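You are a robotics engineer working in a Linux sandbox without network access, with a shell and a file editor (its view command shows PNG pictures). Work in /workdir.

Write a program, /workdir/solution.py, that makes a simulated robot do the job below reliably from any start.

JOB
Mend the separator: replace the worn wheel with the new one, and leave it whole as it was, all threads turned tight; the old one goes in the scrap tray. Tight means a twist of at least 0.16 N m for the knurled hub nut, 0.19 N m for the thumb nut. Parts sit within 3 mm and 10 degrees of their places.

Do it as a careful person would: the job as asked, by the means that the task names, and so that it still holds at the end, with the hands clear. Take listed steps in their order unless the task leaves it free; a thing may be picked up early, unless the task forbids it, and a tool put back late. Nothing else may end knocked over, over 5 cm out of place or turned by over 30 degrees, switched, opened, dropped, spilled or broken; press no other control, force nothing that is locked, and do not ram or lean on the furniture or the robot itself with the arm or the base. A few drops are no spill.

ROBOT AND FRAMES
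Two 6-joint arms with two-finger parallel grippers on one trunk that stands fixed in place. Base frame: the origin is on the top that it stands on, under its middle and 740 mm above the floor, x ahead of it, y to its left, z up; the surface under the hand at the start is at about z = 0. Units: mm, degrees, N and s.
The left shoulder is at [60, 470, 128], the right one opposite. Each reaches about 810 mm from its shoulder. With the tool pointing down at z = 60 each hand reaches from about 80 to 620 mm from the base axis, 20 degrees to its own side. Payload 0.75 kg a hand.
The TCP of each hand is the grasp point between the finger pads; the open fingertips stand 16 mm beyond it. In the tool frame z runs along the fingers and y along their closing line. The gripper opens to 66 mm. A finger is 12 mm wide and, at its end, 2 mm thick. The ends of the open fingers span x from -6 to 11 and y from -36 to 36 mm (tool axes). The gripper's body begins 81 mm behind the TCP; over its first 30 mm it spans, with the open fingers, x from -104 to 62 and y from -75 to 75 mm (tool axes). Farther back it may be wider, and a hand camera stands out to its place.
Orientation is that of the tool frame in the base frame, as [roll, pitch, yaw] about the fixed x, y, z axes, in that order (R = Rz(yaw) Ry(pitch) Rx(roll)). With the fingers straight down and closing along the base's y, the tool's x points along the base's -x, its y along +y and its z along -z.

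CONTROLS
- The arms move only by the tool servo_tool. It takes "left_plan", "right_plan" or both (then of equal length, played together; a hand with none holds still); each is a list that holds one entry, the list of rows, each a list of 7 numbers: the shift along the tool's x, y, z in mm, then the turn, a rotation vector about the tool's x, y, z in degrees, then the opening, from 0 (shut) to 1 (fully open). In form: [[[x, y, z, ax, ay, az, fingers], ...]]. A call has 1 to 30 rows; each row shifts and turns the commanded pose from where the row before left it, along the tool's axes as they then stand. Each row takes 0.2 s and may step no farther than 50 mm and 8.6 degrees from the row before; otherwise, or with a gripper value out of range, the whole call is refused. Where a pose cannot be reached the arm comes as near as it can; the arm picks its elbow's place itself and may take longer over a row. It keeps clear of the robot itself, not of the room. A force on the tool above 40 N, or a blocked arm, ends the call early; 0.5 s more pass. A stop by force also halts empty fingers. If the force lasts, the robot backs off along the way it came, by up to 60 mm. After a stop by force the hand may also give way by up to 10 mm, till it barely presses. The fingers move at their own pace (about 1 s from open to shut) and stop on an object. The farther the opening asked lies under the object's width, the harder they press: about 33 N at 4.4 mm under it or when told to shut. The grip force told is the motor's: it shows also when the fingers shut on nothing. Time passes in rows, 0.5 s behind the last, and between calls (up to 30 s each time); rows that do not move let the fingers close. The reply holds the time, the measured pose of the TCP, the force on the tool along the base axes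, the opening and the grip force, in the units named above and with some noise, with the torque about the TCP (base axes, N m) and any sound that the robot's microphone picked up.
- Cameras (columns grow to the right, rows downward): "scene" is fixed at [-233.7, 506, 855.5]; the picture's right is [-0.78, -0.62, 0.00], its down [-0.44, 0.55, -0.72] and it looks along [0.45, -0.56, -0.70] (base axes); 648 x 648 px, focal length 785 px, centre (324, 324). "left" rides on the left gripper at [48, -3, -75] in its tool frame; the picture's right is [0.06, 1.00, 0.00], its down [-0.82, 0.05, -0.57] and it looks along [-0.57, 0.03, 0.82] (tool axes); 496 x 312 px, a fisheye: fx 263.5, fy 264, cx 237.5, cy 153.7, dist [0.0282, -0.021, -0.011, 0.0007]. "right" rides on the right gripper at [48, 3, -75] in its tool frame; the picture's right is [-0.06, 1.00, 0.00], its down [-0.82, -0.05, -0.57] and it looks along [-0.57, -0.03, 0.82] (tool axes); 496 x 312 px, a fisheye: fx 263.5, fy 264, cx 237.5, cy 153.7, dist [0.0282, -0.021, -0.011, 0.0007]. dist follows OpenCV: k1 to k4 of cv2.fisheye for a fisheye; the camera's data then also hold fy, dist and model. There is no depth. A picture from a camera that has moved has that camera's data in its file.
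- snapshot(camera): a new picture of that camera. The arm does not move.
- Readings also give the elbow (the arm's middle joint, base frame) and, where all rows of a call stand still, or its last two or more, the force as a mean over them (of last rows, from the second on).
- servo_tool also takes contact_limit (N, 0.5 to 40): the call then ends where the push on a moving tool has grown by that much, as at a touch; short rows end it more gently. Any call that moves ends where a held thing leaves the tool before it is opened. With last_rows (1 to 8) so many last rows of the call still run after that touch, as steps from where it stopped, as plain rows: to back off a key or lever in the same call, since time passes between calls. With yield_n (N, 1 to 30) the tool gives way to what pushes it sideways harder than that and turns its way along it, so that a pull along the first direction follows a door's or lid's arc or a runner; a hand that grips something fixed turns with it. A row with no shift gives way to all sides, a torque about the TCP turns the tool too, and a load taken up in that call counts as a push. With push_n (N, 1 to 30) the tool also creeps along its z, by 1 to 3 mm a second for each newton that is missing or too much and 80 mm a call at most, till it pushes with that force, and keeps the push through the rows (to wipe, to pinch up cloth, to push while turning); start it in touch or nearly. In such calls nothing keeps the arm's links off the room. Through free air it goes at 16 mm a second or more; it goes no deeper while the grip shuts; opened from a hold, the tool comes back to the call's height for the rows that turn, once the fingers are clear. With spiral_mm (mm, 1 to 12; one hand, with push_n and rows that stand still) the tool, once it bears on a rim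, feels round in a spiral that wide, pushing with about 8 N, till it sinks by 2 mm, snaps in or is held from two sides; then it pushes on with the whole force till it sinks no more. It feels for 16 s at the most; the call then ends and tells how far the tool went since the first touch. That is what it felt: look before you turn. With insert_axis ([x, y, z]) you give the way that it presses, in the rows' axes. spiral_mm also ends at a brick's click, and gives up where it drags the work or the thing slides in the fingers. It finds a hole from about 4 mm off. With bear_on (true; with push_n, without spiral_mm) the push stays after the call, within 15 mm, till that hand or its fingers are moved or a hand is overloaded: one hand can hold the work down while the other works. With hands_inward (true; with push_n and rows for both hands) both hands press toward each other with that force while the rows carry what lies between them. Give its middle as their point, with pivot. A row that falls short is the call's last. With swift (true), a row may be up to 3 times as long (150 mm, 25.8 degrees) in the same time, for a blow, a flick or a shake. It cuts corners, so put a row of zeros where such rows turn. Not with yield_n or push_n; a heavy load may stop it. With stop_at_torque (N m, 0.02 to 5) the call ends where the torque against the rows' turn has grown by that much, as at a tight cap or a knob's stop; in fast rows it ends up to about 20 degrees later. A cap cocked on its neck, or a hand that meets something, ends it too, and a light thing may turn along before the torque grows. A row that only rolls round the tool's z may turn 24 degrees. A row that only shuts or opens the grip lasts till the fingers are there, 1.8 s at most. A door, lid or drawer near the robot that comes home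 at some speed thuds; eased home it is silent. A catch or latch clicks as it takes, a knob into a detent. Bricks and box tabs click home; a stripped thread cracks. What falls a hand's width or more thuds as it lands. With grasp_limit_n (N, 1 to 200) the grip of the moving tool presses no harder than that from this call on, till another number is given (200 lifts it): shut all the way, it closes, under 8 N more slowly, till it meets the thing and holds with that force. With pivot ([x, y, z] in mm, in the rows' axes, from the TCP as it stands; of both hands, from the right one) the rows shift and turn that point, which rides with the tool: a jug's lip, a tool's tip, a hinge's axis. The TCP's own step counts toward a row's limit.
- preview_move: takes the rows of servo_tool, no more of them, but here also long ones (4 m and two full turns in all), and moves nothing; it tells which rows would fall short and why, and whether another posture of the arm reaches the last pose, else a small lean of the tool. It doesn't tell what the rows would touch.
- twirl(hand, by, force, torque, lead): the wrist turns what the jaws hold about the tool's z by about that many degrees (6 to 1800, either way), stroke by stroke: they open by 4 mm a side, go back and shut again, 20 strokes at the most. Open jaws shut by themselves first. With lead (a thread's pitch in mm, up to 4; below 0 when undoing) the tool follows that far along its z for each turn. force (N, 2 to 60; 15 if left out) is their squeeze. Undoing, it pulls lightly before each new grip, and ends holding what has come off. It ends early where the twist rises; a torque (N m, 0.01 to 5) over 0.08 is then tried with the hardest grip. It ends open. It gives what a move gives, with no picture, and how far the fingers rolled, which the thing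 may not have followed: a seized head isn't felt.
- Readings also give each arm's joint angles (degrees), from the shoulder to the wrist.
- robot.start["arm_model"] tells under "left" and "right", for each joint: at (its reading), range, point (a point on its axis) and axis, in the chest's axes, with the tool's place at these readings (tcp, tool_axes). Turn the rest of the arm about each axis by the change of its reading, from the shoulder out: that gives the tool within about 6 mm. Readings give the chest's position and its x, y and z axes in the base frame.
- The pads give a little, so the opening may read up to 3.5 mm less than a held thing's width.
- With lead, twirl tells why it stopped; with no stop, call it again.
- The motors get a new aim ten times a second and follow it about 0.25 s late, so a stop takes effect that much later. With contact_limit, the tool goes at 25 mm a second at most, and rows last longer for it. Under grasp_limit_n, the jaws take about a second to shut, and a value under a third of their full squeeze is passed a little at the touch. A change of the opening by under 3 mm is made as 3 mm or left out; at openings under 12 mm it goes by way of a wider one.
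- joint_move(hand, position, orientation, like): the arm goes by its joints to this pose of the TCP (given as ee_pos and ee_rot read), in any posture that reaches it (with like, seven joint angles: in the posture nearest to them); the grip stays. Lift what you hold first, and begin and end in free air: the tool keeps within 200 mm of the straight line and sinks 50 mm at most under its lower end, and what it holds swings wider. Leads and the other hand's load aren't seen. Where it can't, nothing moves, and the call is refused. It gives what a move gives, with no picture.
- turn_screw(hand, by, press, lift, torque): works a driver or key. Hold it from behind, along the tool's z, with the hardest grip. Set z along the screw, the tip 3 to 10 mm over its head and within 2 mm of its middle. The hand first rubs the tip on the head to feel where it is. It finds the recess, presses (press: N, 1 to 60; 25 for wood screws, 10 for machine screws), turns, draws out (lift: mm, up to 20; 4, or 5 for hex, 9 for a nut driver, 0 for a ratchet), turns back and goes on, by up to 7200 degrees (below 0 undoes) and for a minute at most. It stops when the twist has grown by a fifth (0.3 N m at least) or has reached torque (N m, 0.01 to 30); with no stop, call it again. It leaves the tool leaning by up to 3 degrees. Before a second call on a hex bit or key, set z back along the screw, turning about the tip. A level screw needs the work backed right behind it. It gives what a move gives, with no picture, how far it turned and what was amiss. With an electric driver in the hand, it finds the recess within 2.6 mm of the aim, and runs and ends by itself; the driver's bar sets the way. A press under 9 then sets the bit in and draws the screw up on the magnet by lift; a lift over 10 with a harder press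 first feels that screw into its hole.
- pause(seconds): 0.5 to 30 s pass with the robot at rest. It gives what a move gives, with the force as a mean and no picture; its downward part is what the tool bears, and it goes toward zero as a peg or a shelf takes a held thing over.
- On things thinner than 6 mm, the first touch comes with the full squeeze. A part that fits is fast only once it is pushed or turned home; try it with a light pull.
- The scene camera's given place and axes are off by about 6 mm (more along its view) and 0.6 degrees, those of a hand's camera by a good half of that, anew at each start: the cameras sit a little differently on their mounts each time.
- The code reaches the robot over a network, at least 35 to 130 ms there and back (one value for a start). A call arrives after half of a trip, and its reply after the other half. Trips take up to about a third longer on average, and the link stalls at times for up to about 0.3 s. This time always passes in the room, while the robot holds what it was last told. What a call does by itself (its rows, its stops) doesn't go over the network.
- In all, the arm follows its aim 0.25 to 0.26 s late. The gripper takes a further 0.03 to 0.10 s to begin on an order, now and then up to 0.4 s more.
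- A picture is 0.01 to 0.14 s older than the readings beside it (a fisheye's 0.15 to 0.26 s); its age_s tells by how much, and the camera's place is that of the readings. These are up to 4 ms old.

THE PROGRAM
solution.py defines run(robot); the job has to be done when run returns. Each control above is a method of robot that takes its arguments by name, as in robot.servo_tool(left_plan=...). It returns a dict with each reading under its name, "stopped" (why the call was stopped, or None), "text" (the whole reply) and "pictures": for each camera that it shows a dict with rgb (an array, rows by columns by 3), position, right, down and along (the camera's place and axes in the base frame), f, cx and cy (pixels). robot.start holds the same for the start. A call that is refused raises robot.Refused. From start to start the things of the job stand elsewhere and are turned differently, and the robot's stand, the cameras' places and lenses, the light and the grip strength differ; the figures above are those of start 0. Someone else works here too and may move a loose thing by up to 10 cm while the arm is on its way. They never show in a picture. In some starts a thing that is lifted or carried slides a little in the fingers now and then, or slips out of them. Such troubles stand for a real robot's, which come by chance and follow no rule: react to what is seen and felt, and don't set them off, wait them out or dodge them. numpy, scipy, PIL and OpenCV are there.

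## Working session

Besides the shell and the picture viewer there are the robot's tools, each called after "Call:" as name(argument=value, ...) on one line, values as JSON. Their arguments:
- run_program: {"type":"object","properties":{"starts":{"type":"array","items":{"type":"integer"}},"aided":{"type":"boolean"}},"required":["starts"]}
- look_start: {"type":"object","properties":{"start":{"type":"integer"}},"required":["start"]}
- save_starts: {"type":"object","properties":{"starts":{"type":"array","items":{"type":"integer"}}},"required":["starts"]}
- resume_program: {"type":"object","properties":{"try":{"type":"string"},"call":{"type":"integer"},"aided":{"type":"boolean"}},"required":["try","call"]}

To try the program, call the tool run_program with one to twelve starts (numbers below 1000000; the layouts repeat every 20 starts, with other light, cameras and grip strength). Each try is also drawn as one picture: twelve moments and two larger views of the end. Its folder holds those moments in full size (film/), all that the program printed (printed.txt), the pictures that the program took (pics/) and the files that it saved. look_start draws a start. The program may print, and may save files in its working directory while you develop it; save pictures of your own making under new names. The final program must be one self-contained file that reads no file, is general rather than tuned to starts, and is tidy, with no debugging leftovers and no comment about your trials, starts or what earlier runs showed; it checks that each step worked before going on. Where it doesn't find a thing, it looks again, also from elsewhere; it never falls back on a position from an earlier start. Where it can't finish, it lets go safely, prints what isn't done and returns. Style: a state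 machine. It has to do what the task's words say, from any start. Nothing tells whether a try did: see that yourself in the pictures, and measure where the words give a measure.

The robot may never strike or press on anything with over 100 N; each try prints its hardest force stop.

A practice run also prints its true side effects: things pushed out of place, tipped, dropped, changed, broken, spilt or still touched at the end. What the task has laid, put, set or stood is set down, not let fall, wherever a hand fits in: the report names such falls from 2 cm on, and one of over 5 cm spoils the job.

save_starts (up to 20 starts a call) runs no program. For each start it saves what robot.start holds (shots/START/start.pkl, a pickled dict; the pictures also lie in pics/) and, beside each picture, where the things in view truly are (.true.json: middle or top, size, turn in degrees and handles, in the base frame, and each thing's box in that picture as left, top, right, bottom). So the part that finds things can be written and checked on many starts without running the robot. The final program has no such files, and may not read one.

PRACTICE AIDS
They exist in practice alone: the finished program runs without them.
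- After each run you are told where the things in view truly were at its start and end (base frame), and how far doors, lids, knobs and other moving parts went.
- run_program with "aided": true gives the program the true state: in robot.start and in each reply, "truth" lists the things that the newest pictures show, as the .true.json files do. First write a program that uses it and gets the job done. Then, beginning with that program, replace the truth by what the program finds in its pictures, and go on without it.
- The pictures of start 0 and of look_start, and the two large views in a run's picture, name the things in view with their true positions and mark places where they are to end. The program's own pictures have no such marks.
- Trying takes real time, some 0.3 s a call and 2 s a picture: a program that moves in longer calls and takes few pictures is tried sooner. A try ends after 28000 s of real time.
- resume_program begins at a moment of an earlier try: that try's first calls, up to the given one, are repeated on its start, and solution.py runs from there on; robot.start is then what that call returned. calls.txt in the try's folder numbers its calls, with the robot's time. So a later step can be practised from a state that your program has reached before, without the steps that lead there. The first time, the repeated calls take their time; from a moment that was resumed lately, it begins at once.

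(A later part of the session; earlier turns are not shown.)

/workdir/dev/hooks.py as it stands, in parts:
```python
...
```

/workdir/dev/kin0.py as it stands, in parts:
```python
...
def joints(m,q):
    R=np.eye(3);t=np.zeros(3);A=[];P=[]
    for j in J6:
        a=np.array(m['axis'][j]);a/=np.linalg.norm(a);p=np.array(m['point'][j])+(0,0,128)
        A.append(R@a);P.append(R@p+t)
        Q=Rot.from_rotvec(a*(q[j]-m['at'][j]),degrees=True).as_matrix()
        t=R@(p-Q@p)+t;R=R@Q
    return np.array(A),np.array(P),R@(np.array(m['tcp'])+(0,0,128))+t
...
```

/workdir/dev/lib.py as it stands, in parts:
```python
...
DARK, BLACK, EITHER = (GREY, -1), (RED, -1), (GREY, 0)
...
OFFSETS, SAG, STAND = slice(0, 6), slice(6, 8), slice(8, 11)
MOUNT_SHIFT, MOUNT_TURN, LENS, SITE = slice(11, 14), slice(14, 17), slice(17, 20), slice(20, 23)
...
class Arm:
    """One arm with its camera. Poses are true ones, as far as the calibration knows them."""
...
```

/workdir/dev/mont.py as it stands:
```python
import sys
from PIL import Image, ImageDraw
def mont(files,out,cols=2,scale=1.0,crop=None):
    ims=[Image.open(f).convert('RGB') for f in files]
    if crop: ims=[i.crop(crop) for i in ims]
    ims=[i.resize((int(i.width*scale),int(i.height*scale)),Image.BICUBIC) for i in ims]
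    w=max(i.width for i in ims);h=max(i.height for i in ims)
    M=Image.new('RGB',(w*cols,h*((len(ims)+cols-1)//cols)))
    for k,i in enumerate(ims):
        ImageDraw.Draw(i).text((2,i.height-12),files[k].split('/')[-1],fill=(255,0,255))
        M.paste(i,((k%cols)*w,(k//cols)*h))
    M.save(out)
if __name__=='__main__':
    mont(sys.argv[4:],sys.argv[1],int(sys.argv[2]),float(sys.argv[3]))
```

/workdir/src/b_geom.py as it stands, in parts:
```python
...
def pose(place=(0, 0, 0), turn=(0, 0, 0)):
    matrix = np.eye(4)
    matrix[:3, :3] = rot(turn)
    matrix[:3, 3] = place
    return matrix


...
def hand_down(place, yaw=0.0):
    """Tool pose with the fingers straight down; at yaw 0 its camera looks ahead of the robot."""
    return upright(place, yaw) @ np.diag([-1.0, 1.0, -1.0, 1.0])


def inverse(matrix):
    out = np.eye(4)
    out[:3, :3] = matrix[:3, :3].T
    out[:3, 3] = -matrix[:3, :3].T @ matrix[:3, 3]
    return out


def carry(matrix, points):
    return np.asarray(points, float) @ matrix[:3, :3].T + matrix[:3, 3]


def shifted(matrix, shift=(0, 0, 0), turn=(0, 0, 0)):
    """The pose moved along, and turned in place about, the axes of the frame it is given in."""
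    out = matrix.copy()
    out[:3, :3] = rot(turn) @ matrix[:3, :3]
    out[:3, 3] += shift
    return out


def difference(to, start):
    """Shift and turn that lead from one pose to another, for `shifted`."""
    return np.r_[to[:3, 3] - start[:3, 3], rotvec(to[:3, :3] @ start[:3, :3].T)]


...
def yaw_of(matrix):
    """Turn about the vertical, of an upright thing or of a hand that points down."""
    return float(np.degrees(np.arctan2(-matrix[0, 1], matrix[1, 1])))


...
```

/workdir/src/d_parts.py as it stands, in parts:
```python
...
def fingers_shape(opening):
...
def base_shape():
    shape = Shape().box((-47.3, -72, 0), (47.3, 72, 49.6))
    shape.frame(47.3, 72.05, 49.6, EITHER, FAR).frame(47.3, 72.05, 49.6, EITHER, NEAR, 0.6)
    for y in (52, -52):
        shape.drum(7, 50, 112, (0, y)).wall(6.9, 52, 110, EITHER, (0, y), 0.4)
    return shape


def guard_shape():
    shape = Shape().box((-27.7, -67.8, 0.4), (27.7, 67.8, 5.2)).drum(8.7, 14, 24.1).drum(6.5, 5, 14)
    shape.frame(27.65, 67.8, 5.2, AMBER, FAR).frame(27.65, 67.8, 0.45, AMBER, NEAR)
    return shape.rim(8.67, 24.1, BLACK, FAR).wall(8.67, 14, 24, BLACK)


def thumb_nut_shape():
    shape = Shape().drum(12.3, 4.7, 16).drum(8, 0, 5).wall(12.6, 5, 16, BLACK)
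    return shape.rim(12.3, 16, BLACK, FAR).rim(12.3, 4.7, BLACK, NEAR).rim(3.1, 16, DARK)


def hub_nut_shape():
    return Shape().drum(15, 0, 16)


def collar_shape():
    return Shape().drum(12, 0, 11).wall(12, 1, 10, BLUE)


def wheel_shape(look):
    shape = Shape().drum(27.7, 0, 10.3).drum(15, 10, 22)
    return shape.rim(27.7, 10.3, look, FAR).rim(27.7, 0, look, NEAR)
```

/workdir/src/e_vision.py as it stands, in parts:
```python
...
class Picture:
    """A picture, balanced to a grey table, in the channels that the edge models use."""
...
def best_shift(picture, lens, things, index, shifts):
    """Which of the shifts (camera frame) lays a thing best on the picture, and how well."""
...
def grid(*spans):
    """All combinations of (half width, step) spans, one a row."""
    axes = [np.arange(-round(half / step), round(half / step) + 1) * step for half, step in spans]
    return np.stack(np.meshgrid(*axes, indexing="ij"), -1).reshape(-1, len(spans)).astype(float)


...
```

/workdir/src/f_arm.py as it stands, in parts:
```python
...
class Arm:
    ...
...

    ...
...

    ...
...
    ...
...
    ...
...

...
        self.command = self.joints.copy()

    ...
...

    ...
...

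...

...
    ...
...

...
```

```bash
        error = difference(self.read_pose(reply), placed)
        self.joints = rough + np.linalg.solve(trust @ slope + 100 * np.eye(6), trust @ error)
        self.opening = reply[self.side + "_opening"]
        self.squeeze = reply[self.side + "_finger_force"]
        self.force = np.array(reply[self.side + "_wrist_force"], float)
        self.moment = np.array(reply[self.side + "_moment"], float)
        self.stopped, self.text = reply["stopped"], reply["text"]
        return reply

    @property
    def pose(self):
        return self.true_pose(self.joints)

    @property
    def place(self):
        return self.pose[:3, 3]

    def mount(self, values):
        return self.nominal_mount @ pose(values[MOUNT_SHIFT], values[MOUNT_TURN])

    def site(self, values=None):
        """The separator's pose."""
        x, y, yaw = (self.values if values is None else values)[SITE]
        return upright((x, y, 0), yaw)

    # motion

    def rows_to(self, goals, step):
        """Servo rows that lead the command through these joint angles on straight lines."""
        rows, here = [], self.chain(self.command)[0]
        for goal in goals:
            start = here
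            way = difference(self.chain(goal)[0], start)
            count = int(np.ceil(max(norm(way[:3]) / step, norm(way[3:]) / 8.0, 1e-6)))
            for share in np.arange(1, count + 1) / count:
                there = shifted(start, share * way[:3], share * way[3:])
                row = inverse(here) @ there
                rows.append([*row[:3, 3], *rotvec(row)])
                here = there
        return rows

    def play(self, rows, **options):
        """Run rows with the present grip, and keep the estimate of the command near the joints."""
        rows = [[*map(float, row), float(self.grip)] for row in rows]
        for first in range(0, len(rows), 30):
            plan = {self.side + "_plan": [rows[first:first + 30]]}
            self.take(self.robot.servo_tool(**plan, **options))
            if self.stopped:
                break
        trail = np.clip(self.command - self.joints, -1.3 * FRICTION, 1.3 * FRICTION)
        self.command = self.joints + (0 if self.stopped or "out of reach" in self.text else trail)

    def move(self, *targets, step=35.0, rest=0, **options):
        """Go through the poses on straight lines, leading each joint by its friction at the end."""
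        goals, joints, here = [], self.joints, self.pose
        for target in targets:
            way = difference(target, here)
            for share in (0.4, 0.8, 1.0):
                before = joints
                joints = self.solve(shifted(here, share * way[:3], share * way[3:]), joints)
                if joints is None:
                    raise Trouble(f"the {self.side} hand can't reach {np.round(target[:3, 3])}")
            goals.append(joints)
            here = target
        heading = np.clip((joints - before) / 0.015, -1, 1)
        trail = self.command - self.joints
        lead = np.where(trail * heading > 0.8 * FRICTION, trail, 0.8 * FRICTION * heading)
        goals[-1] = joints + lead
        rows = self.rows_to(goals, step)
        self.command = goals[-1]
        self.play(rows + [np.zeros(6)] * rest, **options)

    def settle(self, target, within=0.7, height=1.2, tries=8):
        """Correct the pose until it lies this near the target, sideways and in height."""
        for _ in range(tries):
            error = difference(target, self.pose)
            if norm(error[:2]) < within and abs(error[2]) < height and norm(error[3:]) < 1.0:
                return True
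            self.move(target, rest=1)
        return False

    def set_opening(self, width, **options):
        self.grip = float(np.clip(width / FULL_OPEN, 0, 1))
        self.play([np.zeros(6)] * 2, **options)

    def twirl(self, **options):
        self.take(self.robot.twirl(hand=self.side, **options))
        self.command = self.joints.copy()

    # seeing

    def snapshot(self):
        return self.prepare(self.robot.snapshot(camera=self.side)["pictures"][self.side])

    def prepare(self, data):
        picture = Picture(data)
        picture.block_fingers(self.lens(), inverse(self.mount(self.values)), self.opening)
        return picture

    def lens(self, values=None):
        return Lens(self.lens_data, (self.values if values is None else values)[LENS])

    def camera(self):
        return self.pose @ self.mount(self.values)

    def observe(self, picture, things, spread=(), start=None, **options):
        """Fit things to a picture, together with the calibration.

        `things` maps the calibration, the tool's pose and the further unknowns, whose prior is
        `spread`, to a list of shapes with their poses in the base frame.
        """
        known = len(self.values)
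        memory = {}

        def scene(x):
            key = x[:STAND.stop].tobytes()
            if key not in memory:
                memory[key] = self.true_pose(self.joints, x)
            tool = shifted(memory[key], x[known:known + 3], x[known + 3:known + 6])
            to_camera = inverse(tool @ self.mount(x))
            return self.lens(x), [(shape, to_camera @ placed)
                                  for shape, placed in things(x[:known], tool, x[known + 6:])]

        mean = np.r_[self.values, np.zeros(6 + len(spread))]
        covariance = np.diag(np.r_[self.values * 0, SLACK, spread] ** 2)
        covariance[:known, :known] = self.covariance
        first = mean if start is None else np.r_[start, mean[known:]]
        x, covariance, support = fit_edges(picture, scene, mean, covariance, first, **options)
        return Sighting(x[:known], covariance[:known, :known], x[known:known + 6], x[known + 6:], support)

    def learn(self, sighting):
        self.values = sighting.values
        self.covariance = sighting.covariance + np.diag((0.004 * SPREAD * (SPREAD < 10)) ** 2)

    def find_fingers(self, picture):
        """Calibrate the camera's mount on the open fingers."""
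        shape = fingers_shape(self.opening)
        shifts = grid((11, 1), (11, 1), (18, 2))
        things = [(shape, inverse(self.mount(self.values)))]
        start = self.values.copy()
        start[MOUNT_SHIFT] -= shifts[best_shift(picture, self.lens(), things, 0, shifts)[0]]
        sighting = self.observe(picture, lambda values, tool, _: [(shape, tool)], start=start)
        if sighting.support[0][0] < 0.6:
            return False
        self.learn(sighting)
        return True


class Sighting:
    """What a fit gave: the calibration, the hand's stray from it, and the things' own unknowns."""

    def __init__(self, values, covariance, slack, unknowns, support):
        self.values, self.covariance = values, covariance
        self.slack, self.unknowns, self.support = slack, unknowns, support


class Trouble(Exception):
    """A step can't be finished."""


def camera_pose(data):
    placed = pose(data["position"])
    axes = np.array([data["right"], data["down"], data["along"]], float).T
    placed[:3, :3] = Rotation.from_matrix(axes).as_matrix()
    return placed

EOF
cat > dev/hooks.py <<'EOF'

# ---- dev hooks
import pickle, os, time, sys
np.set_printoptions(precision=2,suppress=True,linewidth=200)
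class Recorder:
    def __init__(s,robot):
        s.robot=robot; s.start=robot.start; s.Refused=robot.Refused; s.n=0; s.f=open('log.pkl','wb'); pickle.dump(('start',{},robot.start),s.f); s.truth=robot.start.get('truth')
    def __getattr__(s,name):
        def call(**kw):
            r=getattr(s.robot,name)(**kw); s.n+=1; pickle.dump((name,kw,r),s.f); s.f.flush()
            if r.get('truth'): s.truth=r['truth']
            extra=[l for l in r['text'].split('\n') if not l.startswith(('left_','right_','chest','t:','taken','left joints allow','right joints allow'))]
            if extra or r['stopped']: print('   [%d %s]'%(s.n,name),r['stopped'],' | '.join(extra))
            return r
        return call
def overlay(picture,lens,things,scale=2):
    img=cv2.resize((255*np.clip(picture.rgb/230,0,1)**.8).astype(np.uint8),None,fx=scale,fy=scale,interpolation=cv2.INTER_CUBIC)
    for i in range(len(things)):
        for p in seen_edges(picture,lens,things,i)[1]:
            cv2.circle(img,tuple(np.round(((p+.5)*scale-.5)*16).astype(int)),14,[(0,255,0),(255,0,255),(255,255,0),(0,255,255)][i%4],-1,cv2.LINE_AA,4)
    return img
def save_img(name,img): cv2.imwrite(name,img[...,::-1])
def read_log(path):
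    out=[]
    with open(path,'rb') as f:
        while True:
            try: out.append(pickle.load(f))
            except EOFError: return out
EOF
cat > dev/build.py <<'EOF'
import sys,glob
files=sorted(glob.glob('/workdir/src/*.py'))
lib=''.join(open(f).read() for f in files)
open('/workdir/dev/lib.py','w').write(lib+open('/workdir/dev/hooks.py').read())
if len(sys.argv)>1 and sys.argv[1]=='lib': sys.exit()
out=lib
if len(sys.argv)>1: out+=open('/workdir/dev/hooks.py').read()+''.join(open(f).read() for f in sys.argv[1:])
open('/workdir/solution.py','w').write(out.rstrip()+'\n')
EOF
python3 dev/build.py lib
cat > /tmp/t.py <<'EOF'
import sys; sys.path.insert(0,'/workdir/dev')
from lib import *
class R: pass
def sep_things(values,tool,_):
    S=arm.site(values)
    return [(GU,S@pose((0,0,112))),(TN,S@pose((0,52,117))),(TN,S@pose((0,-52,117))),(BA,S),(WH,S@pose((0,0,50))),(CO,S@pose((0,0,72))),(HN,S@pose((0,0,83))),(FI,tool)]
GU,TN,BA,WH,CO,HN,FI=guard_shape(),thumb_nut_shape(),base_shape(),wheel_shape(DARK),collar_shape(),hub_nut_shape(),fingers_shape(66.05)
for s,X in [(0,280),(3,330),(5,230)]:
    L=pickle.load(open(f'/workdir/runs/003_start{s}/log.pkl','rb')); r=R(); r.start=L[0][1]
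    arm=Arm(r,'left'); t0=time.time(); print(arm.find_fingers(Picture(r.start['pictures']['left'])),arm.values[MOUNT_SHIFT],time.time()-t0)
    arm.values[SITE]=(X,60,0)
    for i,e in enumerate([e for e in L if e[0]=='view']):
        arm.take(e[1]); pic=arm.prepare(e[2]); start=arm.values.copy(); p0=arm.pose
        if i==0:
            C=arm.camera(); th=[(sh,inverse(C)@T) for sh,T in sep_things(arm.values,arm.pose,0)]
            sh=grid((24,1.5),(24,1.5),(16,4)); k,sc=best_shift(pic,arm.lens(),th,0,sh@C[:3,:3]); print(sh[k],sc); start[SITE]+=(*sh[k][:2],0); start[STAND][0]-=sh[k][2]
        t0=time.time()
        sg=arm.observe(pic,sep_things,start=start,reaches=(10,8,6,4,3,2,2) if i<2 else (6,4,3,2,2)); arm.learn(sg)
        if s==5 or i in(0,1,2,15): print(i,difference(arm.pose,p0),sg.slack,[round(a,1) for a,n in sg.support],round(time.time()-t0,2))
    print(arm.values,'\n',np.sqrt(np.diag(arm.covariance)))
EOF
python3 /tmp/t.py
```

```text
True [ 2.73  0.9  -2.89] 0.6616828441619873
[-4.5 -4.5  0. ] 0.6378485875818942
0 [ 6.38  5.17 -1.78  1.84 -2.   -0.01] [-0. -0.  0.  0. -0. -0.] [0.9, 1.0, 1.0, 1.0, 0.0, 0.0, 0.0, 0.8] 0.47
1 [-1.57  1.12 -0.16  0.06  0.26  0.09] [ 0.13  0.03 -0.1   0.01  0.04  0.02] [0.9, 1.0, 0.9, 0.6, 1.0, 0.0, 0.0, 0.9] 0.49
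2 [-0.36 -1.39  0.02 -0.    0.03  0.12] [-0.22  0.03  0.04  0.02  0.04 -0.02] [0.9, 1.0, 1.0, 0.6, 0.0, 0.0, 0.0, 0.9] 0.33
15 [ 0.34  0.23 -0.04 -0.01  0.    0.04] [-0.08  0.11  0.01 -0.03  0.04 -0.  ] [0.8, 0.9, 1.0, 0.9, 0.8, 0.0, 0.0, 0.9] 0.35
[  0.06   0.58  -0.89  -1.72   1.72  -0.03   0.03  -0.    -2.68   0.07  -0.19   2.99   0.76  -3.22   0.49   0.7    0.42   0.31   0.98  -1.13 280.67  62.02   0.31] 
 [0.85 0.14 0.1  0.05 0.08 0.09 0.06 0.07 0.92 0.11 0.08 0.07 0.07 0.15 0.1  0.1  0.01 0.13 0.56 0.57 6.03 3.35 0.85]
True [ 0.5   1.99 -3.95] 0.6764957904815674
[10.5  4.5 -8. ] 0.4876939331779111
0 [-0.99 -8.74  0.92 -2.63  0.32  0.05] [-0.    0.   -0.01 -0.01 -0.    0.  ] [0.9, 1.0, 1.0, 1.0, 0.0, 0.0, 0.0, 0.9] 0.28
1 [-1.58  0.91 -0.06  0.04  0.1   1.29] [ 0.22  0.11 -0.03  0.   -0.02  0.03] [0.9, 1.0, 1.0, 0.7, 1.0, 0.0, 0.0, 1.0] 0.3
2 [-0.15 -1.07 -0.03  0.02  0.02  0.15] [-0.19  0.04 -0.04  0.03  0.03 -0.03] [0.9, 1.0, 1.0, 0.9, 0.0, 0.0, 0.0, 0.9] 0.19
15 [ 0.81  0.34  0.02 -0.    0.02  0.1 ] [-0.1   0.03  0.11  0.02  0.07  0.01] [0.9, 1.0, 1.0, 1.0, 0.8, 0.0, 0.0, 0.9] 0.18
[ -1.42  -0.28   0.07   2.32  -1.34   2.19  -0.02  -0.07  -0.49   0.02  -0.08   0.82   1.78  -4.77   0.44   0.03   0.01   0.62   1.62  -2.27 339.7   62.36   0.88] 
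 [0.7  0.15 0.1  0.05 0.07 0.09 0.06 0.07 0.9  0.11 0.08 0.08 0.07 0.15 0.11 0.11 0.01 0.12 0.6  0.61 5.05 3.34 0.7 ]
True [ 3.26 -2.79  8.25] 0.4689030647277832
[13.5  7.5 -8. ] 0.4581751111229015
0 [ -5.31 -10.19   2.76  -3.28   1.58   0.16] [-0.    0.   -0.01 -0.01  0.    0.  ] [0.9, 1.0, 1.0, 1.0, 0.0, 0.0, 0.0, 0.9] 0.31
1 [-1.03  0.77  0.34  0.03  0.23  1.29] [ 0.11  0.06  0.13 -0.01  0.04  0.03] [0.9, 1.0, 1.0, 0.7, 1.0, 0.0, 0.0, 0.9] 0.34
2 [-0.23  0.   -0.05  0.01  0.02 -0.16] [-0.01 -0.04  0.02  0.    0.   -0.02] [0.9, 1.0, 1.0, 0.7, 0.0, 0.0, 0.0, 0.9] 0.21
3 [-0.95  1.58  0.12  0.02  0.11 -0.13] [ 0.21  0.02  0.13  0.01  0.01 -0.  ] [1.0, 1.0, 1.0, 1.0, 1.0, 0.0, 0.0, 0.9] 0.23
4 [ 0.26 -0.27 -0.22  0.02  0.02  0.21] [ 0.07 -0.01 -0.04 -0.02 -0.    0.01] [0.9, 1.0, 0.0, 0.6, 1.0, 0.0, 0.0, 0.9] 0.26
5 [-0.47 -0.43 -0.09  0.01  0.05 -0.15] [0.03 0.09 0.02 0.01 0.05 0.04] [0.9, 0.0, 1.0, 0.7, 0.6, 0.0, 0.0, 0.9] 0.27
6 [ 0.69 -0.08 -0.34  0.03  0.    0.09] [ 0.08 -0.1  -0.16 -0.01 -0.02 -0.03] [1.0, 1.0, 1.0, 1.0, 0.0, 0.0, 0.0, 0.9] 0.21
7 [-0.07  0.1   0.06  0.   -0.02  0.04] [-0.03 -0.08  0.01 -0.02  0.01  0.01] [1.0, 1.0, 1.0, 1.0, 0.0, 0.0, 0.0, 0.9] 0.27
8 [-0.16  0.13  0.23  0.01  0.03 -0.12] [ 0.12  0.03  0.22  0.03  0.02 -0.02] [1.0, 0.9, 0.9, 0.9, 0.8, 0.0, 0.0, 0.9] 0.2
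9 [-0.34 -0.39  0.22  0.04  0.07 -0.22] [-0.09  0.09  0.2   0.04  0.04 -0.02] [0.9, 0.9, 0.8, 0.9, 0.9, 1.0, 0.0, 1.0] 0.2
10 [-0.49 -0.02 -0.04  0.03  0.04 -0.08] [-0.11  0.15  0.07  0.04  0.08  0.02] [0.9, 1.0, 0.9, 0.9, 0.7, 0.0, 0.0, 0.8] 0.18
11 [ 0.53  0.15 -0.17  0.04  0.03  0.09] [ 0.12 -0.14 -0.16  0.   -0.01 -0.02] [0.8, 1.0, 1.0, 0.6, 0.8, 0.0, 0.0, 1.0] 0.18
12 [ 0.05 -0.03 -0.01  0.03  0.02  0.02] [-0.07  0.21 -0.05  0.09  0.01  0.03] [0.9, 1.0, 1.0, 0.7, 1.0, 0.0, 0.0, 0.8] 0.19
13 [-0.98 -0.36  0.2  -0.02  0.05 -0.12] [-0.41  0.32  0.26  0.07  0.1  -0.05] [1.0, 0.8, 1.0, 0.7, 1.0, 0.0, 0.0, 1.0] 0.23
14 [-0.95 -0.36  0.06  0.05 -0.02 -0.06] [-0.31  0.26  0.14  0.08 -0.07  0.02] [1.0, 0.7, 1.0, 1.0, 0.0, 0.0, 0.0, 0.9] 0.18
15 [-0.04 -0.01  0.01  0.   -0.    0.01] [-0.16 -0.07  0.08 -0.   -0.01 -0.02] [0.9, 0.8, 1.0, 0.9, 1.0, 0.0, 0.0, 1.0] 0.19
16 [ 0.39  0.06  0.01 -0.01  0.    0.05] [ 0.12 -0.15 -0.03 -0.03 -0.02 -0.  ] [0.9, 1.0, 1.0, 0.8, 0.0, 0.0, 0.0, 0.9] 0.17
17 [ 0.52  0.13 -0.05 -0.01  0.    0.06] [ 0.01 -0.23 -0.32 -0.06 -0.02 -0.02] [0.8, 1.0, 1.0, 0.8, 1.0, 0.0, 0.0, 0.9] 0.18
18 [-0.05 -0.14  0.09  0.02  0.05  0.02] [-0.24 -0.29  0.16 -0.04  0.13  0.08] [1.0, 0.9, 1.0, 1.0, 1.0, 0.0, 0.0, 1.0] 0.18
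19 [ 0.03  0.17  0.06 -0.03  0.01 -0.04] [-0.59 -0.28 -0.09 -0.07  0.04  0.01] [0.9, 0.9, 1.0, 1.0, 0.0, 0.0, 0.0, 0.9] 0.2
20 [-0.07 -0.    0.04  0.01 -0.    0.  ] [-0.22 -0.09  0.06  0.03  0.01  0.03] [1.0, 0.9, 1.0, 0.8, 0.0, 0.0, 0.0, 0.9] 0.19
21 [0.1  0.02 0.03 0.02 0.02 0.05] [-0.16 -0.2   0.04  0.04  0.06  0.04] [0.8, 1.0, 1.0, 0.9, 1.0, 0.0, 0.0, 0.9] 0.2
22 [-0.01  0.    0.05  0.01  0.    0.03] [-0.14 -0.04  0.21  0.05  0.03  0.04] [0.9, 1.0, 1.0, 0.9, 0.0, 0.0, 0.0, 0.9] 0.3
23 [ 0.07  0.    0.01 -0.01  0.06  0.07] [ 0.11 -0.46 -0.01 -0.04  0.09 -0.02] [1.0, 1.0, 0.9, 0.9, 0.0, 0.0, 0.0, 0.9] 0.27
24 [ 0.1  -0.08  0.14 -0.02 -0.01 -0.  ] [ 0.08 -0.35  0.03  0.02  0.   -0.04] [0.9, 0.9, 0.9, 0.7, 0.9, 0.0, 0.0, 0.9] 0.31
25 [ 0.07  0.03  0.01  0.   -0.01  0.01] [ 0.12  0.08  0.02  0.02 -0.03  0.  ] [0.9, 1.0, 1.0, 0.8, 0.0, 0.0, 0.0, 0.9] 0.28
26 [-0.51  0.25  0.14 -0.04 -0.02 -0.07] [-0.12  0.17  0.2  -0.05 -0.02 -0.03] [0.9, 1.0, 1.0, 1.0, 1.0, 0.0, 0.0, 0.9] 0.28
27 [ 0.17 -0.3   0.33 -0.04 -0.02 -0.01] [ 0.17 -0.5   0.45 -0.15 -0.16  0.  ] [0.9, 0.9, 1.0, 0.9, 1.0, 0.0, 0.0, 1.0] 0.26
28 [ 0.05  0.02 -0.01  0.   -0.    0.  ] [ 0.12  0.04 -0.04  0.01 -0.03 -0.01] [0.9, 1.0, 1.0, 0.8, 0.0, 0.0, 0.0, 0.8] 0.22
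[  0.29  -0.7    0.25   2.79  -2.03   1.45   0.05   0.02   0.11   0.07   0.32   3.63  -3.     7.87   0.02   0.07  -0.02   0.47   1.81  -1.41 227.71  54.35  -1.29] 
 [0.89 0.14 0.1  0.05 0.08 0.09 0.06 0.07 0.93 0.11 0.07 0.07 0.07 0.13 0.1  0.09 0.01 0.12 0.5  0.56 6.47 2.64 0.89]
```

```bash
cd /workdir && cat > dev/x_common.py <<'EOF'
GU,TN,BA,WH,CO,HN,FI=guard_shape(),thumb_nut_shape(),base_shape(),wheel_shape(DARK),collar_shape(),hub_nut_shape(),fingers_shape(66.05)
def calibrate(robot,X):
    arm=Arm(robot,'left'); print('fingers',arm.find_fingers(Picture(robot.start['pictures']['left'])))
    def sep_things(values,tool,_):
        S=arm.site(values)
        return [(GU,S@pose((0,0,112))),(TN,S@pose((0,52,117))),(TN,S@pose((0,-52,117))),(BA,S),(WH,S@pose((0,0,50))),(CO,S@pose((0,0,72))),(HN,S@pose((0,0,83)))]
    arm.values[SITE]=(X,60,0)
    for i,(off,z,yaw) in enumerate([((-45,0),225,0),((-85,0),190,0),((-40,-30),195,50),((-25,45),195,-60),((-35,0),185,0)]):
        arm.move(hand_down(carry(arm.site(),(*off,z)),yaw),rest=2)
        pic=arm.snapshot(); start=arm.values.copy()
        if i==0:
            C=arm.camera(); th=[(sh,inverse(C)@T) for sh,T in sep_things(arm.values,arm.pose,0)]
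            sh=grid((24,1.5),(24,1.5),(16,4)); k,sc=best_shift(pic,arm.lens(),th,0,sh@C[:3,:3]); start[SITE]+=(*sh[k][:2],0); start[STAND][0]-=sh[k][2]
        sg=arm.observe(pic,sep_things,start=start,reaches=(10,8,6,4,3,2,2) if i<2 else (6,4,3,2,2)); arm.learn(sg)
        print('cal',i,sg.slack,[round(a,1) for a,n in sg.support])
    print(arm.values)
    return arm
def rel(arm):
    T=inverse(arm.site())@arm.pose
    return f"at {T[:3,3]} yaw {yaw_of(T):.1f} tilt {np.degrees(T[:2,2])} open {arm.opening} sq {arm.squeeze} F {arm.force} M {arm.moment}"
def settle(arm,T,**k):
    n=arm.robot.n; ok=arm.settle(T,**k); print('settle',ok,arm.robot.n-n,difference(T,arm.pose))
def tr(robot,name):
    print('   truth',[(t['centre'],t['yaw'],t['tilt'],t['size'],t['foot_top_z']) for t in robot.truth if t['name']==name and 'centre' in t])
EOF
cat > dev/x1.py <<'EOF'
def run(robot):
    robot=Recorder(robot)
    X=[t for t in robot.start['truth'] if t['name']=='wheel guard'][0]['centre'][0]
    arm=calibrate(robot,X); S=arm.site()
    def at(x,y,z,yaw=0): return S@hand_down((x,y,z),yaw)
    arm.grip=40/66
    arm.move(at(0,52,170)); settle(arm,at(0,52,158)); arm.snapshot()
    settle(arm,at(0,52,138.5)); print(rel(arm)); arm.snapshot()
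    arm.set_opening(0); print('shut',rel(arm)); arm.snapshot()
    for k in range(5):
        arm.twirl(by=-720,lead=-1.0,torque=0.6); print('twirl',rel(arm)); arm.snapshot(); tr(robot,'thumb nut')
        if k==0: print(arm.text)
        if arm.opening<27: break
    arm.grip=0
    arm.move(shifted(arm.pose,(0,0,30)),step=10); print('lift',rel(arm)); arm.snapshot(); tr(robot,'thumb nut')
    arm.move(at(-30,52,190)); arm.snapshot();
    arm.move(at(0,52,175)); settle(arm,at(0,52,158)); arm.snapshot(); tr(robot,'thumb nut')
    arm.move(at(0,52,138),step=4,contact_limit=6); print('touch',rel(arm)); arm.snapshot(); tr(robot,'thumb nut')
    for k in range(4):
        arm.twirl(by=1080,lead=1.0,torque=0.25); print('twirl',rel(arm)); arm.snapshot(); tr(robot,'thumb nut')
    robot.snapshot(camera='scene')
EOF
python3 dev/build.py dev/x_common.py dev/x1.py
```

```text
(no output)
```

Call:
run_program(starts=[0], aided=true)

```text
start 0: the program ran to its end; ended at 327 s after 49 calls; force stops 2, the hardest at 46 N; side effects: sep nut1 on the floor; picture: runs/005_start0/film.png
truly, at the start (base frame, mm): new wheel middle [160.0, -38.0, 11.0], turned -178.0 degrees; spacer collar middle [280.0, 60.0, 78.0], turned -90.0 degrees; wheel guard middle [280.0, 60.0, 125.0], turned -90.0 degrees; thumb nut middle [280.0, 112.0, 125.0], turned -90.0 degrees; thumb nut middle [280.0, 8.0, 125.0], turned -90.0 degrees; worn wheel middle [280.0, 60.0, 61.0], turned -90.0 degrees; scrap tray top [290.0, 320.0, 3.0], turned -90.0 degrees; scrap tray middle [290.0, 320.0, 15.0], turned -90.0 degrees; leaflet middle [493.0, 24.0, 133.0], turned -87.0 degrees
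truly, at the end (base frame, mm): new wheel middle [160.0, -38.0, 11.0], turned -178.0 degrees; spacer collar middle [280.0, 60.0, 78.0], turned -90.0 degrees; wheel guard middle [280.0, 60.0, 125.0], turned -90.0 degrees; thumb nut middle [280.0, 8.0, 125.0], turned -90.0 degrees; worn wheel middle [280.0, 60.0, 61.0], turned -90.0 degrees; scrap tray top [290.0, 320.0, 3.0], turned -90.0 degrees; leaflet middle [493.0, 24.0, 133.0], turned -87.0 degrees; scrap tray middle [290.0, 320.0, 15.0], turned -90.0 degrees
), ([280.0, 8.0, 125.0], -90.0, 0, [26.0, 26.0, 16.0], [117.0, 133.0])]
   [39 servo_tool] stopped in row 8 (left hand): the force on the tool changed by as much as was asked; the commanded pose now lies on the row's line, as far along as the tool got stops so far: 2, the hardest at 46 N | stopped in row 8 (left hand): the force on the tool changed by as much as was asked; the commanded pose now lies on the row's line, as far along as the tool got
touch at [  1.02  51.24 143.35] yaw 0.1 tilt [ 0.41 -0.45] open 0.0 sq 25.7 F [ 0.1 -0.5  1.6] M [-0.03  0.04  0.  ]
   truth [([-1623.0, 567.0, -732.0], -148.0, 180, [26.0, 26.0, 16.0], [-740.0, -724.0]), ([280.0, 8.0, 125.0], -90.0, 0, [26.0, 26.0, 16.0], [117.0, 133.0])]
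   [41 twirl] the jaws are shut, and hold nothing stops so far: 2, the hardest at 46 N | fingers rolled: 0.0 | strokes: 0 | stopped: the jaws are shut, and hold nothing
twirl at [  1.14  51.35 143.36] yaw 0.1 tilt [ 0.5  -0.37] open 0.0 sq 26.0 F [ 0.9 -0.3  0. ] M [-0.02  0.04  0.01]
   truth [([-1623.0, 567.0, -732.0], -148.0, 180, [26.0, 26.0, 16.0], [-740.0, -724.0]), ([280.0, 8.0, 125.0], -90.0, 0, [26.0, 26.0, 16.0], [117.0, 133.0])]
   [43 twirl] the jaws are shut, and hold nothing stops so far: 2, the hardest at 46 N | fingers rolled: 0.0 | strokes: 0 | stopped: the jaws are shut, and hold nothing
twirl at [  1.14  51.35 143.45] yaw 0.1 tilt [ 0.5  -0.37] open 0.0 sq 26.1 F [ 0.9  0.9 -0.3] M [0.01 0.06 0.  ]
   truth [([-1623.0, 567.0, -732.0], -148.0, 180, [26.0, 26.0, 16.0], [-740.0, -724.0]), ([280.0, 8.0, 125.0], -90.0, 0, [26.0, 26.0, 16.0], [117.0, 133.0])]
   [45 twirl] the jaws are shut, and hold nothing stops so far: 2, the hardest at 46 N | fingers rolled: 0.0 | strokes: 0 | stopped: the jaws are shut, and hold nothing
twirl at [  1.13  51.36 143.46] yaw 0.1 tilt [ 0.5  -0.38] open 0.0 sq 25.4 F [ 1.2 -1.2  0. ] M [-0.01  0.02  0.03]
   truth [([-1623.0, 567.0, -732.0], -148.0, 180, [26.0, 26.0, 16.0], [-740.0, -724.0]), ([280.0, 8.0, 125.0], -90.0, 0, [26.0, 26.0, 16.0], [117.0, 133.0])]
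   [47 twirl] the jaws are shut, and hold nothing stops so far: 2, the hardest at 46 N | fingers rolled: 0.0 | strokes: 0 | stopped: the jaws are shut, and hold nothing
twirl at [  1.13  51.36 143.46] yaw 0.1 tilt [ 0.5  -0.38] open 0.0 sq 26.3 F [ 0.3 -0.1 -0.4] M [ 0.01 -0.02 -0.01]
   truth [([-1623.0, 567.0, -732.0], -148.0, 180, [26.0, 26.0, 16.0], [-740.0, -724.0]), ([280.0, 8.0, 125.0], -90.0, 0, [26.0, 26.0, 16.0], [117.0, 133.0])]
```

```bash
cd /workdir/runs/005_start0; head -n 52 printed.txt | cut -c1-520; cat calls.txt | tr '\n' ';'; F=($(ls pics/*_left.png)); python3 /workdir/dev/mont.py /tmp/a.png 3 1.0 ${F[@]:6:9}
```

```text
fingers True
cal 0 [-0. -0. -0.  0. -0. -0.] [0.9, 1.0, 1.0, 1.0, 0.0, 0.0, 0.0]
cal 1 [ 0.19 -0.01 -0.02  0.01  0.06 -0.  ] [0.9, 1.0, 1.0, 1.0, 1.0, 0.0, 0.0]
cal 2 [-0.02  0.08  0.08  0.03  0.   -0.02] [0.9, 0.9, 0.9, 1.0, 1.0, 0.0, 0.0]
cal 3 [-0.   -0.05  0.21 -0.05  0.08  0.09] [1.0, 0.9, 1.0, 1.0, 1.0, 0.0, 0.0]
cal 4 [ 0.19 -0.14 -0.1   0.01 -0.02 -0.02] [0.9, 1.0, 1.0, 0.9, 1.0, 0.0, 0.0]
[ -0.01   0.44  -0.21  -1.86   1.17   0.42   0.09   0.1   -0.25   0.03  -0.18   3.21   0.58  -3.55   0.34   0.44   0.39   0.63   0.39  -1.09 281.78  63.37   0.74]
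settle True 3 [ 0.5  -0.32  0.49 -0.09 -0.11  0.02]
settle True 1 [ 0.29 -0.08 -0.73  0.36  0.2   0.04]
at [ -0.29  52.08 139.23] yaw -0.0 tilt [ 0.19 -0.36] open 39.9 sq 0.0 F [ 0.6 -1.   1.3] M [0.01 0.01 0.03]
shut at [ -0.29  52.08 138.95] yaw -0.0 tilt [ 0.18 -0.35] open 24.8 sq 32.8 F [-0.8 -0.9  4.7] M [0.07 0.   0.02]
   [20 twirl] None fingers rolled: -720.0 | strokes: 6
twirl at [  0.25  51.87 139.52] yaw -1.6 tilt [0.15 0.39] open 39.2 sq 0.1 F [ 0.1 -2.1  0.6] M [0.04 0.01 0.02]
   truth [([280.0, 112.0, 127.0], -93.0, 0, [26.0, 26.0, 16.0], [119.0, 135.0]), ([280.0, 8.0, 125.0], -90.0, 0, [26.0, 26.0, 16.0], [117.0, 133.0])]
t: 86.5
left_ee_pos: [278.0, 109.4, 141.1]
left_ee_rot: [-178.2, -0.8, 179.1]
left_wrist_force: [0.1, -2.1, 0.6]
left_mean force: [0.56, -1.21, 0.3]
left_moment: [0.04, 0.01, 0.02]
left_opening: 39.2
left_finger_force: 0.1
left_joint angles: [58.1, 12.9, 0.0, 89.9, 1.7, 76.2, 56.7]
left_elbow: [125.8, 364.0, 407.1]
right_ee_pos: [300.3, -469.7, 324.5]
right_ee_rot: [-179.8, -1.0, -179.6]
right_wrist_force: [-0.4, -0.3, -0.1]
right_mean force: [-0.06, -0.17, -0.06]
right_moment: [-0.01, -0.04, 0.03]
right_opening: 66.1
right_finger_force: 0.2
right_joint angles: [0.2, -19.0, 0.0, 90.9, -0.2, 109.1, -0.3]
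right_elbow: [19.0, -469.9, 431.0]
chest position: [-0.2, 0.0, 128.0]
chest axes: [[1.0, 0.0, 0.0], [0.0, 1.0, 0.0], [0.0, 0.0, 1.0]]
fingers rolled: -720.0
strokes: 6
   [22 twirl] None fingers rolled: -720.0 | strokes: 6
twirl at [ -2.1   53.31 137.57] yaw -4.2 tilt [-0.19  1.05] open 39.2 sq 0.1 F [ 0.3  1.5 -0.6] M [-0.02  0.01  0.02]
   truth [([280.0, 112.0, 129.0], -99.0, 0, [26.0, 26.0, 16.0], [121.0, 137.0]), ([280.0, 8.0, 125.0], -90.0, 0, [26.0, 26.0, 16.0], [117.0, 133.0])]
   [24 twirl] None fingers rolled: -720.0 | strokes: 6
twirl at [ -1.38  52.87 135.91] yaw -6.9 tilt [0.58 1.  ] open 39.5 sq 0.0 F [ 0.6  0.2 -0.5] M [-0.04 -0.02  0.01]
   truth [([280.0, 112.0, 131.0], -111.0, 0, [26.0, 26.0, 16.0], [123.0, 139.0]), ([280.0, 8.0, 125.0], -90.0, 0, [26.0, 26.0, 16.0], [117.0, 133.0])]
   [26 twirl] None fingers rolled: -720.0 | strokes: 6
twirl at [ -1.56  53.78 138.02] yaw -9.4 tilt [0.35 1.24] open 38.5 sq 0.0 F [-0.8  1.2 -1.5] M [-0.06  0.02  0.  ]
   truth [([280.0, 112.0, 131.0], -114.0, 0, [26.0, 26.0, 16.0], [123.0, 139.0]), ([280.0, 8.0, 125.0], -90.0, 0, [26.0, 26.0, 16.0], [117.0, 133.0])]
   [28 twirl] the grip shut on nothing heard: thud, thud, thud | fingers rolled: -100.0 | strokes: 2 | stopped: the grip shut on nothing
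twirl at [ -0.67  51.73 140.02] yaw -89.9 tilt [1.05 0.84] open 5.2 sq 16.8 F [-0.2 -0.2  2.6] M [ 0.02  0.03 -0.01]
   truth [([-1623.0, 567.0, -732.0], -148.0, 180, [26.0, 26.0, 16.0], [-740.0, -724.0]), ([280.0, 8.0, 125.0], -90.0, 0, [26.0, 26.0, 16.0], [117.0, 133.0])]
   [30 servo_tool] stopped in row 4 (left hand): the force on the tool passed its limit at 46 N (the readings are from after the stop); the commanded pose is now the measured one stops so far: 1, the hardest at 46 N | stopped in row 4 (left hand): the force on the tool passed its limit at 46 N (the readings are from after the stop); the commanded pose is now the measured one
lift at [ -0.42  51.29 140.02] yaw -90.2 tilt [0.03 2.54] open 5.2 sq 33.3 F [-0.2  1.5  0.8] M [-0.1   0.08  0.01]
   truth [([-1623.0, 567.0, -732.0], -148.0, 180, [26.0, 26.0, 16.0], [-740.0, -724.0]), ([280.0, 8.0, 125.0], -90.0, 0, [26.0, 26.0, 16.0], [117.0, 133.0])]
1 2.7 s servo_tool;2 2.8 s snapshot;3 5.0 s servo_tool;4 5.1 s snapshot;5 8.0 s servo_tool;6 8.0 s snapshot;7 12.1 s servo_tool;8 12.2 s snapshot;9 15.1 s servo_tool;10 15.2 s snapshot;11 16.4 s servo_tool;12 17.4 s servo_tool;13 18.4 s servo_tool;14 19.3 s servo_tool;15 19.4 s snapshot;16 20.4 s servo_tool;17 20.5 s snapshot;18 22.0 s servo_tool;19 22.0 s snapshot;20 86.5 s twirl;21 86.6 s snapshot;22 151.5 s twirl;23 151.6 s snapshot;24 217.6 s twirl;25 217.7 s snapshot;26 284.2 s twirl;27 284.3 s snapshot;28 307.1 s twirl;29 307.1 s snapshot;30 308.8 s servo_tool;31 308.9 s snapshot;32 311.7 s servo_tool;33 311.8 s snapshot;34 313.0 s servo_tool;35 314.0 s servo_tool;36 315.0 s servo_tool;37 316.0 s servo_tool;38 316.1 s snapshot;39 318.4 s servo_tool;40 318.5 s snapshot;41 320.6 s twirl;42 320.7 s snapshot;43 322.8 s twirl;44 322.8 s snapshot;45 324.9 s twirl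;46 325.0 s snapshot;47 327.1 s twirl;48 327.2 s snapshot;49 327.3 s snapshot;
```

View /tmp/a.png

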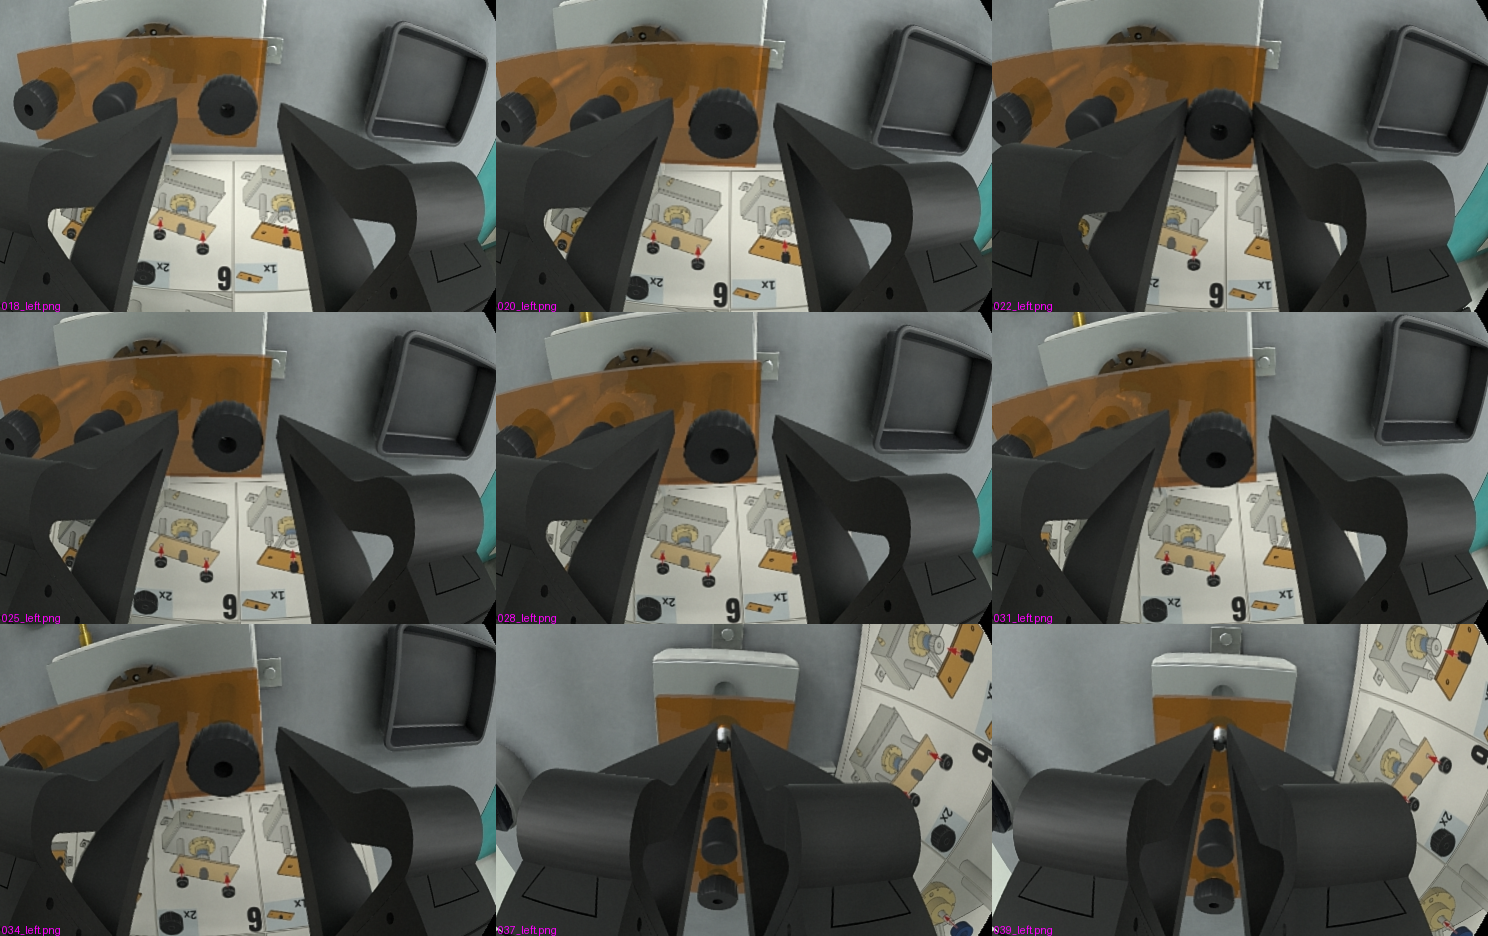

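```bash
cd /workdir
cat > dev/x1.py <<'EOF'
def roll(arm,by,per=20,**o):
    n=int(np.ceil(abs(by)/per)); arm.command=arm.command.copy(); arm.command[5]+=by
    arm.play([[0,0,0,0,0,-by/n]]*n,**o)
def run(robot):
    robot=Recorder(robot)
    X=[t for t in robot.start['truth'] if t['name']=='wheel guard'][0]['centre'][0]
    arm=calibrate(robot,X); S=arm.site()
    def at(x,y,z,yaw=0): return S@hand_down((x,y,z),yaw)
    def yaw(): return yaw_of(inverse(S)@arm.pose)
    arm.grip=38/66
    arm.move(at(0,52,170)); settle(arm,at(0,52,158))
    z0=139.5
    settle(arm,at(0,52,z0)); print(rel(arm))
    arm.set_opening(0); print('shut',rel(arm))
    for k in range(10): roll(arm,1.5); print('break',rel(arm))
    turned=15
    for k in range(10):
        arm.set_opening(36); roll(arm,-165-arm.joints[5])
        settle(arm,at(0,52,z0+min(turned/360,6.5),yaw()),within=1.0); arm.set_opening(0); z1=arm.place[2]
        roll(arm,300); turned+=300; print('rolled',turned,rel(arm))
        arm.move(at(0,52,z1+7,yaw()),step=3,rest=1); print('pull',rel(arm)); arm.snapshot(); tr(robot,'thumb nut')
        if arm.place[2]>z1+4.5: break
        arm.move(at(0,52,z1+.8,yaw()),step=3)
    arm.move(shifted(arm.pose,(0,0,25)),step=10); print('lift',rel(arm))
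    roll(arm,-yaw())
    arm.snapshot(); tr(robot,'thumb nut')
    arm.move(at(-40,52,185),rest=1); arm.snapshot();
    arm.move(at(0,52,170)); settle(arm,at(0,52,156)); arm.snapshot(); tr(robot,'thumb nut')
    arm.move(at(0,52,135),step=4,contact_limit=6); print('touch',rel(arm)); arm.snapshot(); tr(robot,'thumb nut')
    roll(arm,-200,push_n=4); print('pushroll',rel(arm)); arm.snapshot(); tr(robot,'thumb nut')
    z1=arm.place[2]
    arm.move(at(0,52,z1+6,yaw()),step=3,rest=1); print('pull',rel(arm)); arm.snapshot(); tr(robot,'thumb nut')
    arm.move(at(0,52,z1,yaw()),step=3)
    for k in range(9):
        arm.set_opening(36); roll(arm,165-arm.joints[5]); arm.snapshot(); tr(robot,'thumb nut')
        zt=[t['centre'][2] for t in robot.truth if t['name']=='thumb nut' and t['centre'][1]>60][0]
        settle(arm,at(0,52,zt+14.5,yaw()),within=1.0); arm.set_opening(0,grasp_limit_n=8); print('shut',rel(arm))
        roll(arm,-300,per=15,stop_at_torque=0.1); print('rolled',rel(arm))
        if arm.stopped: break
    arm.snapshot(); tr(robot,'thumb nut')
    arm.set_opening(36); roll(arm,-yaw()); settle(arm,at(0,52,z0,0),within=1.0); arm.set_opening(0,grasp_limit_n=200)
    for k in range(16):
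        roll(arm,-1.5); print('tight',rel(arm))
        if abs(arm.moment[2])>0.35: break
    arm.set_opening(36); arm.snapshot(); tr(robot,'thumb nut')
    arm.move(at(0,52,200))
EOF
python3 dev/build.py dev/x_common.py dev/x1.py
```

```text
(no output)
```

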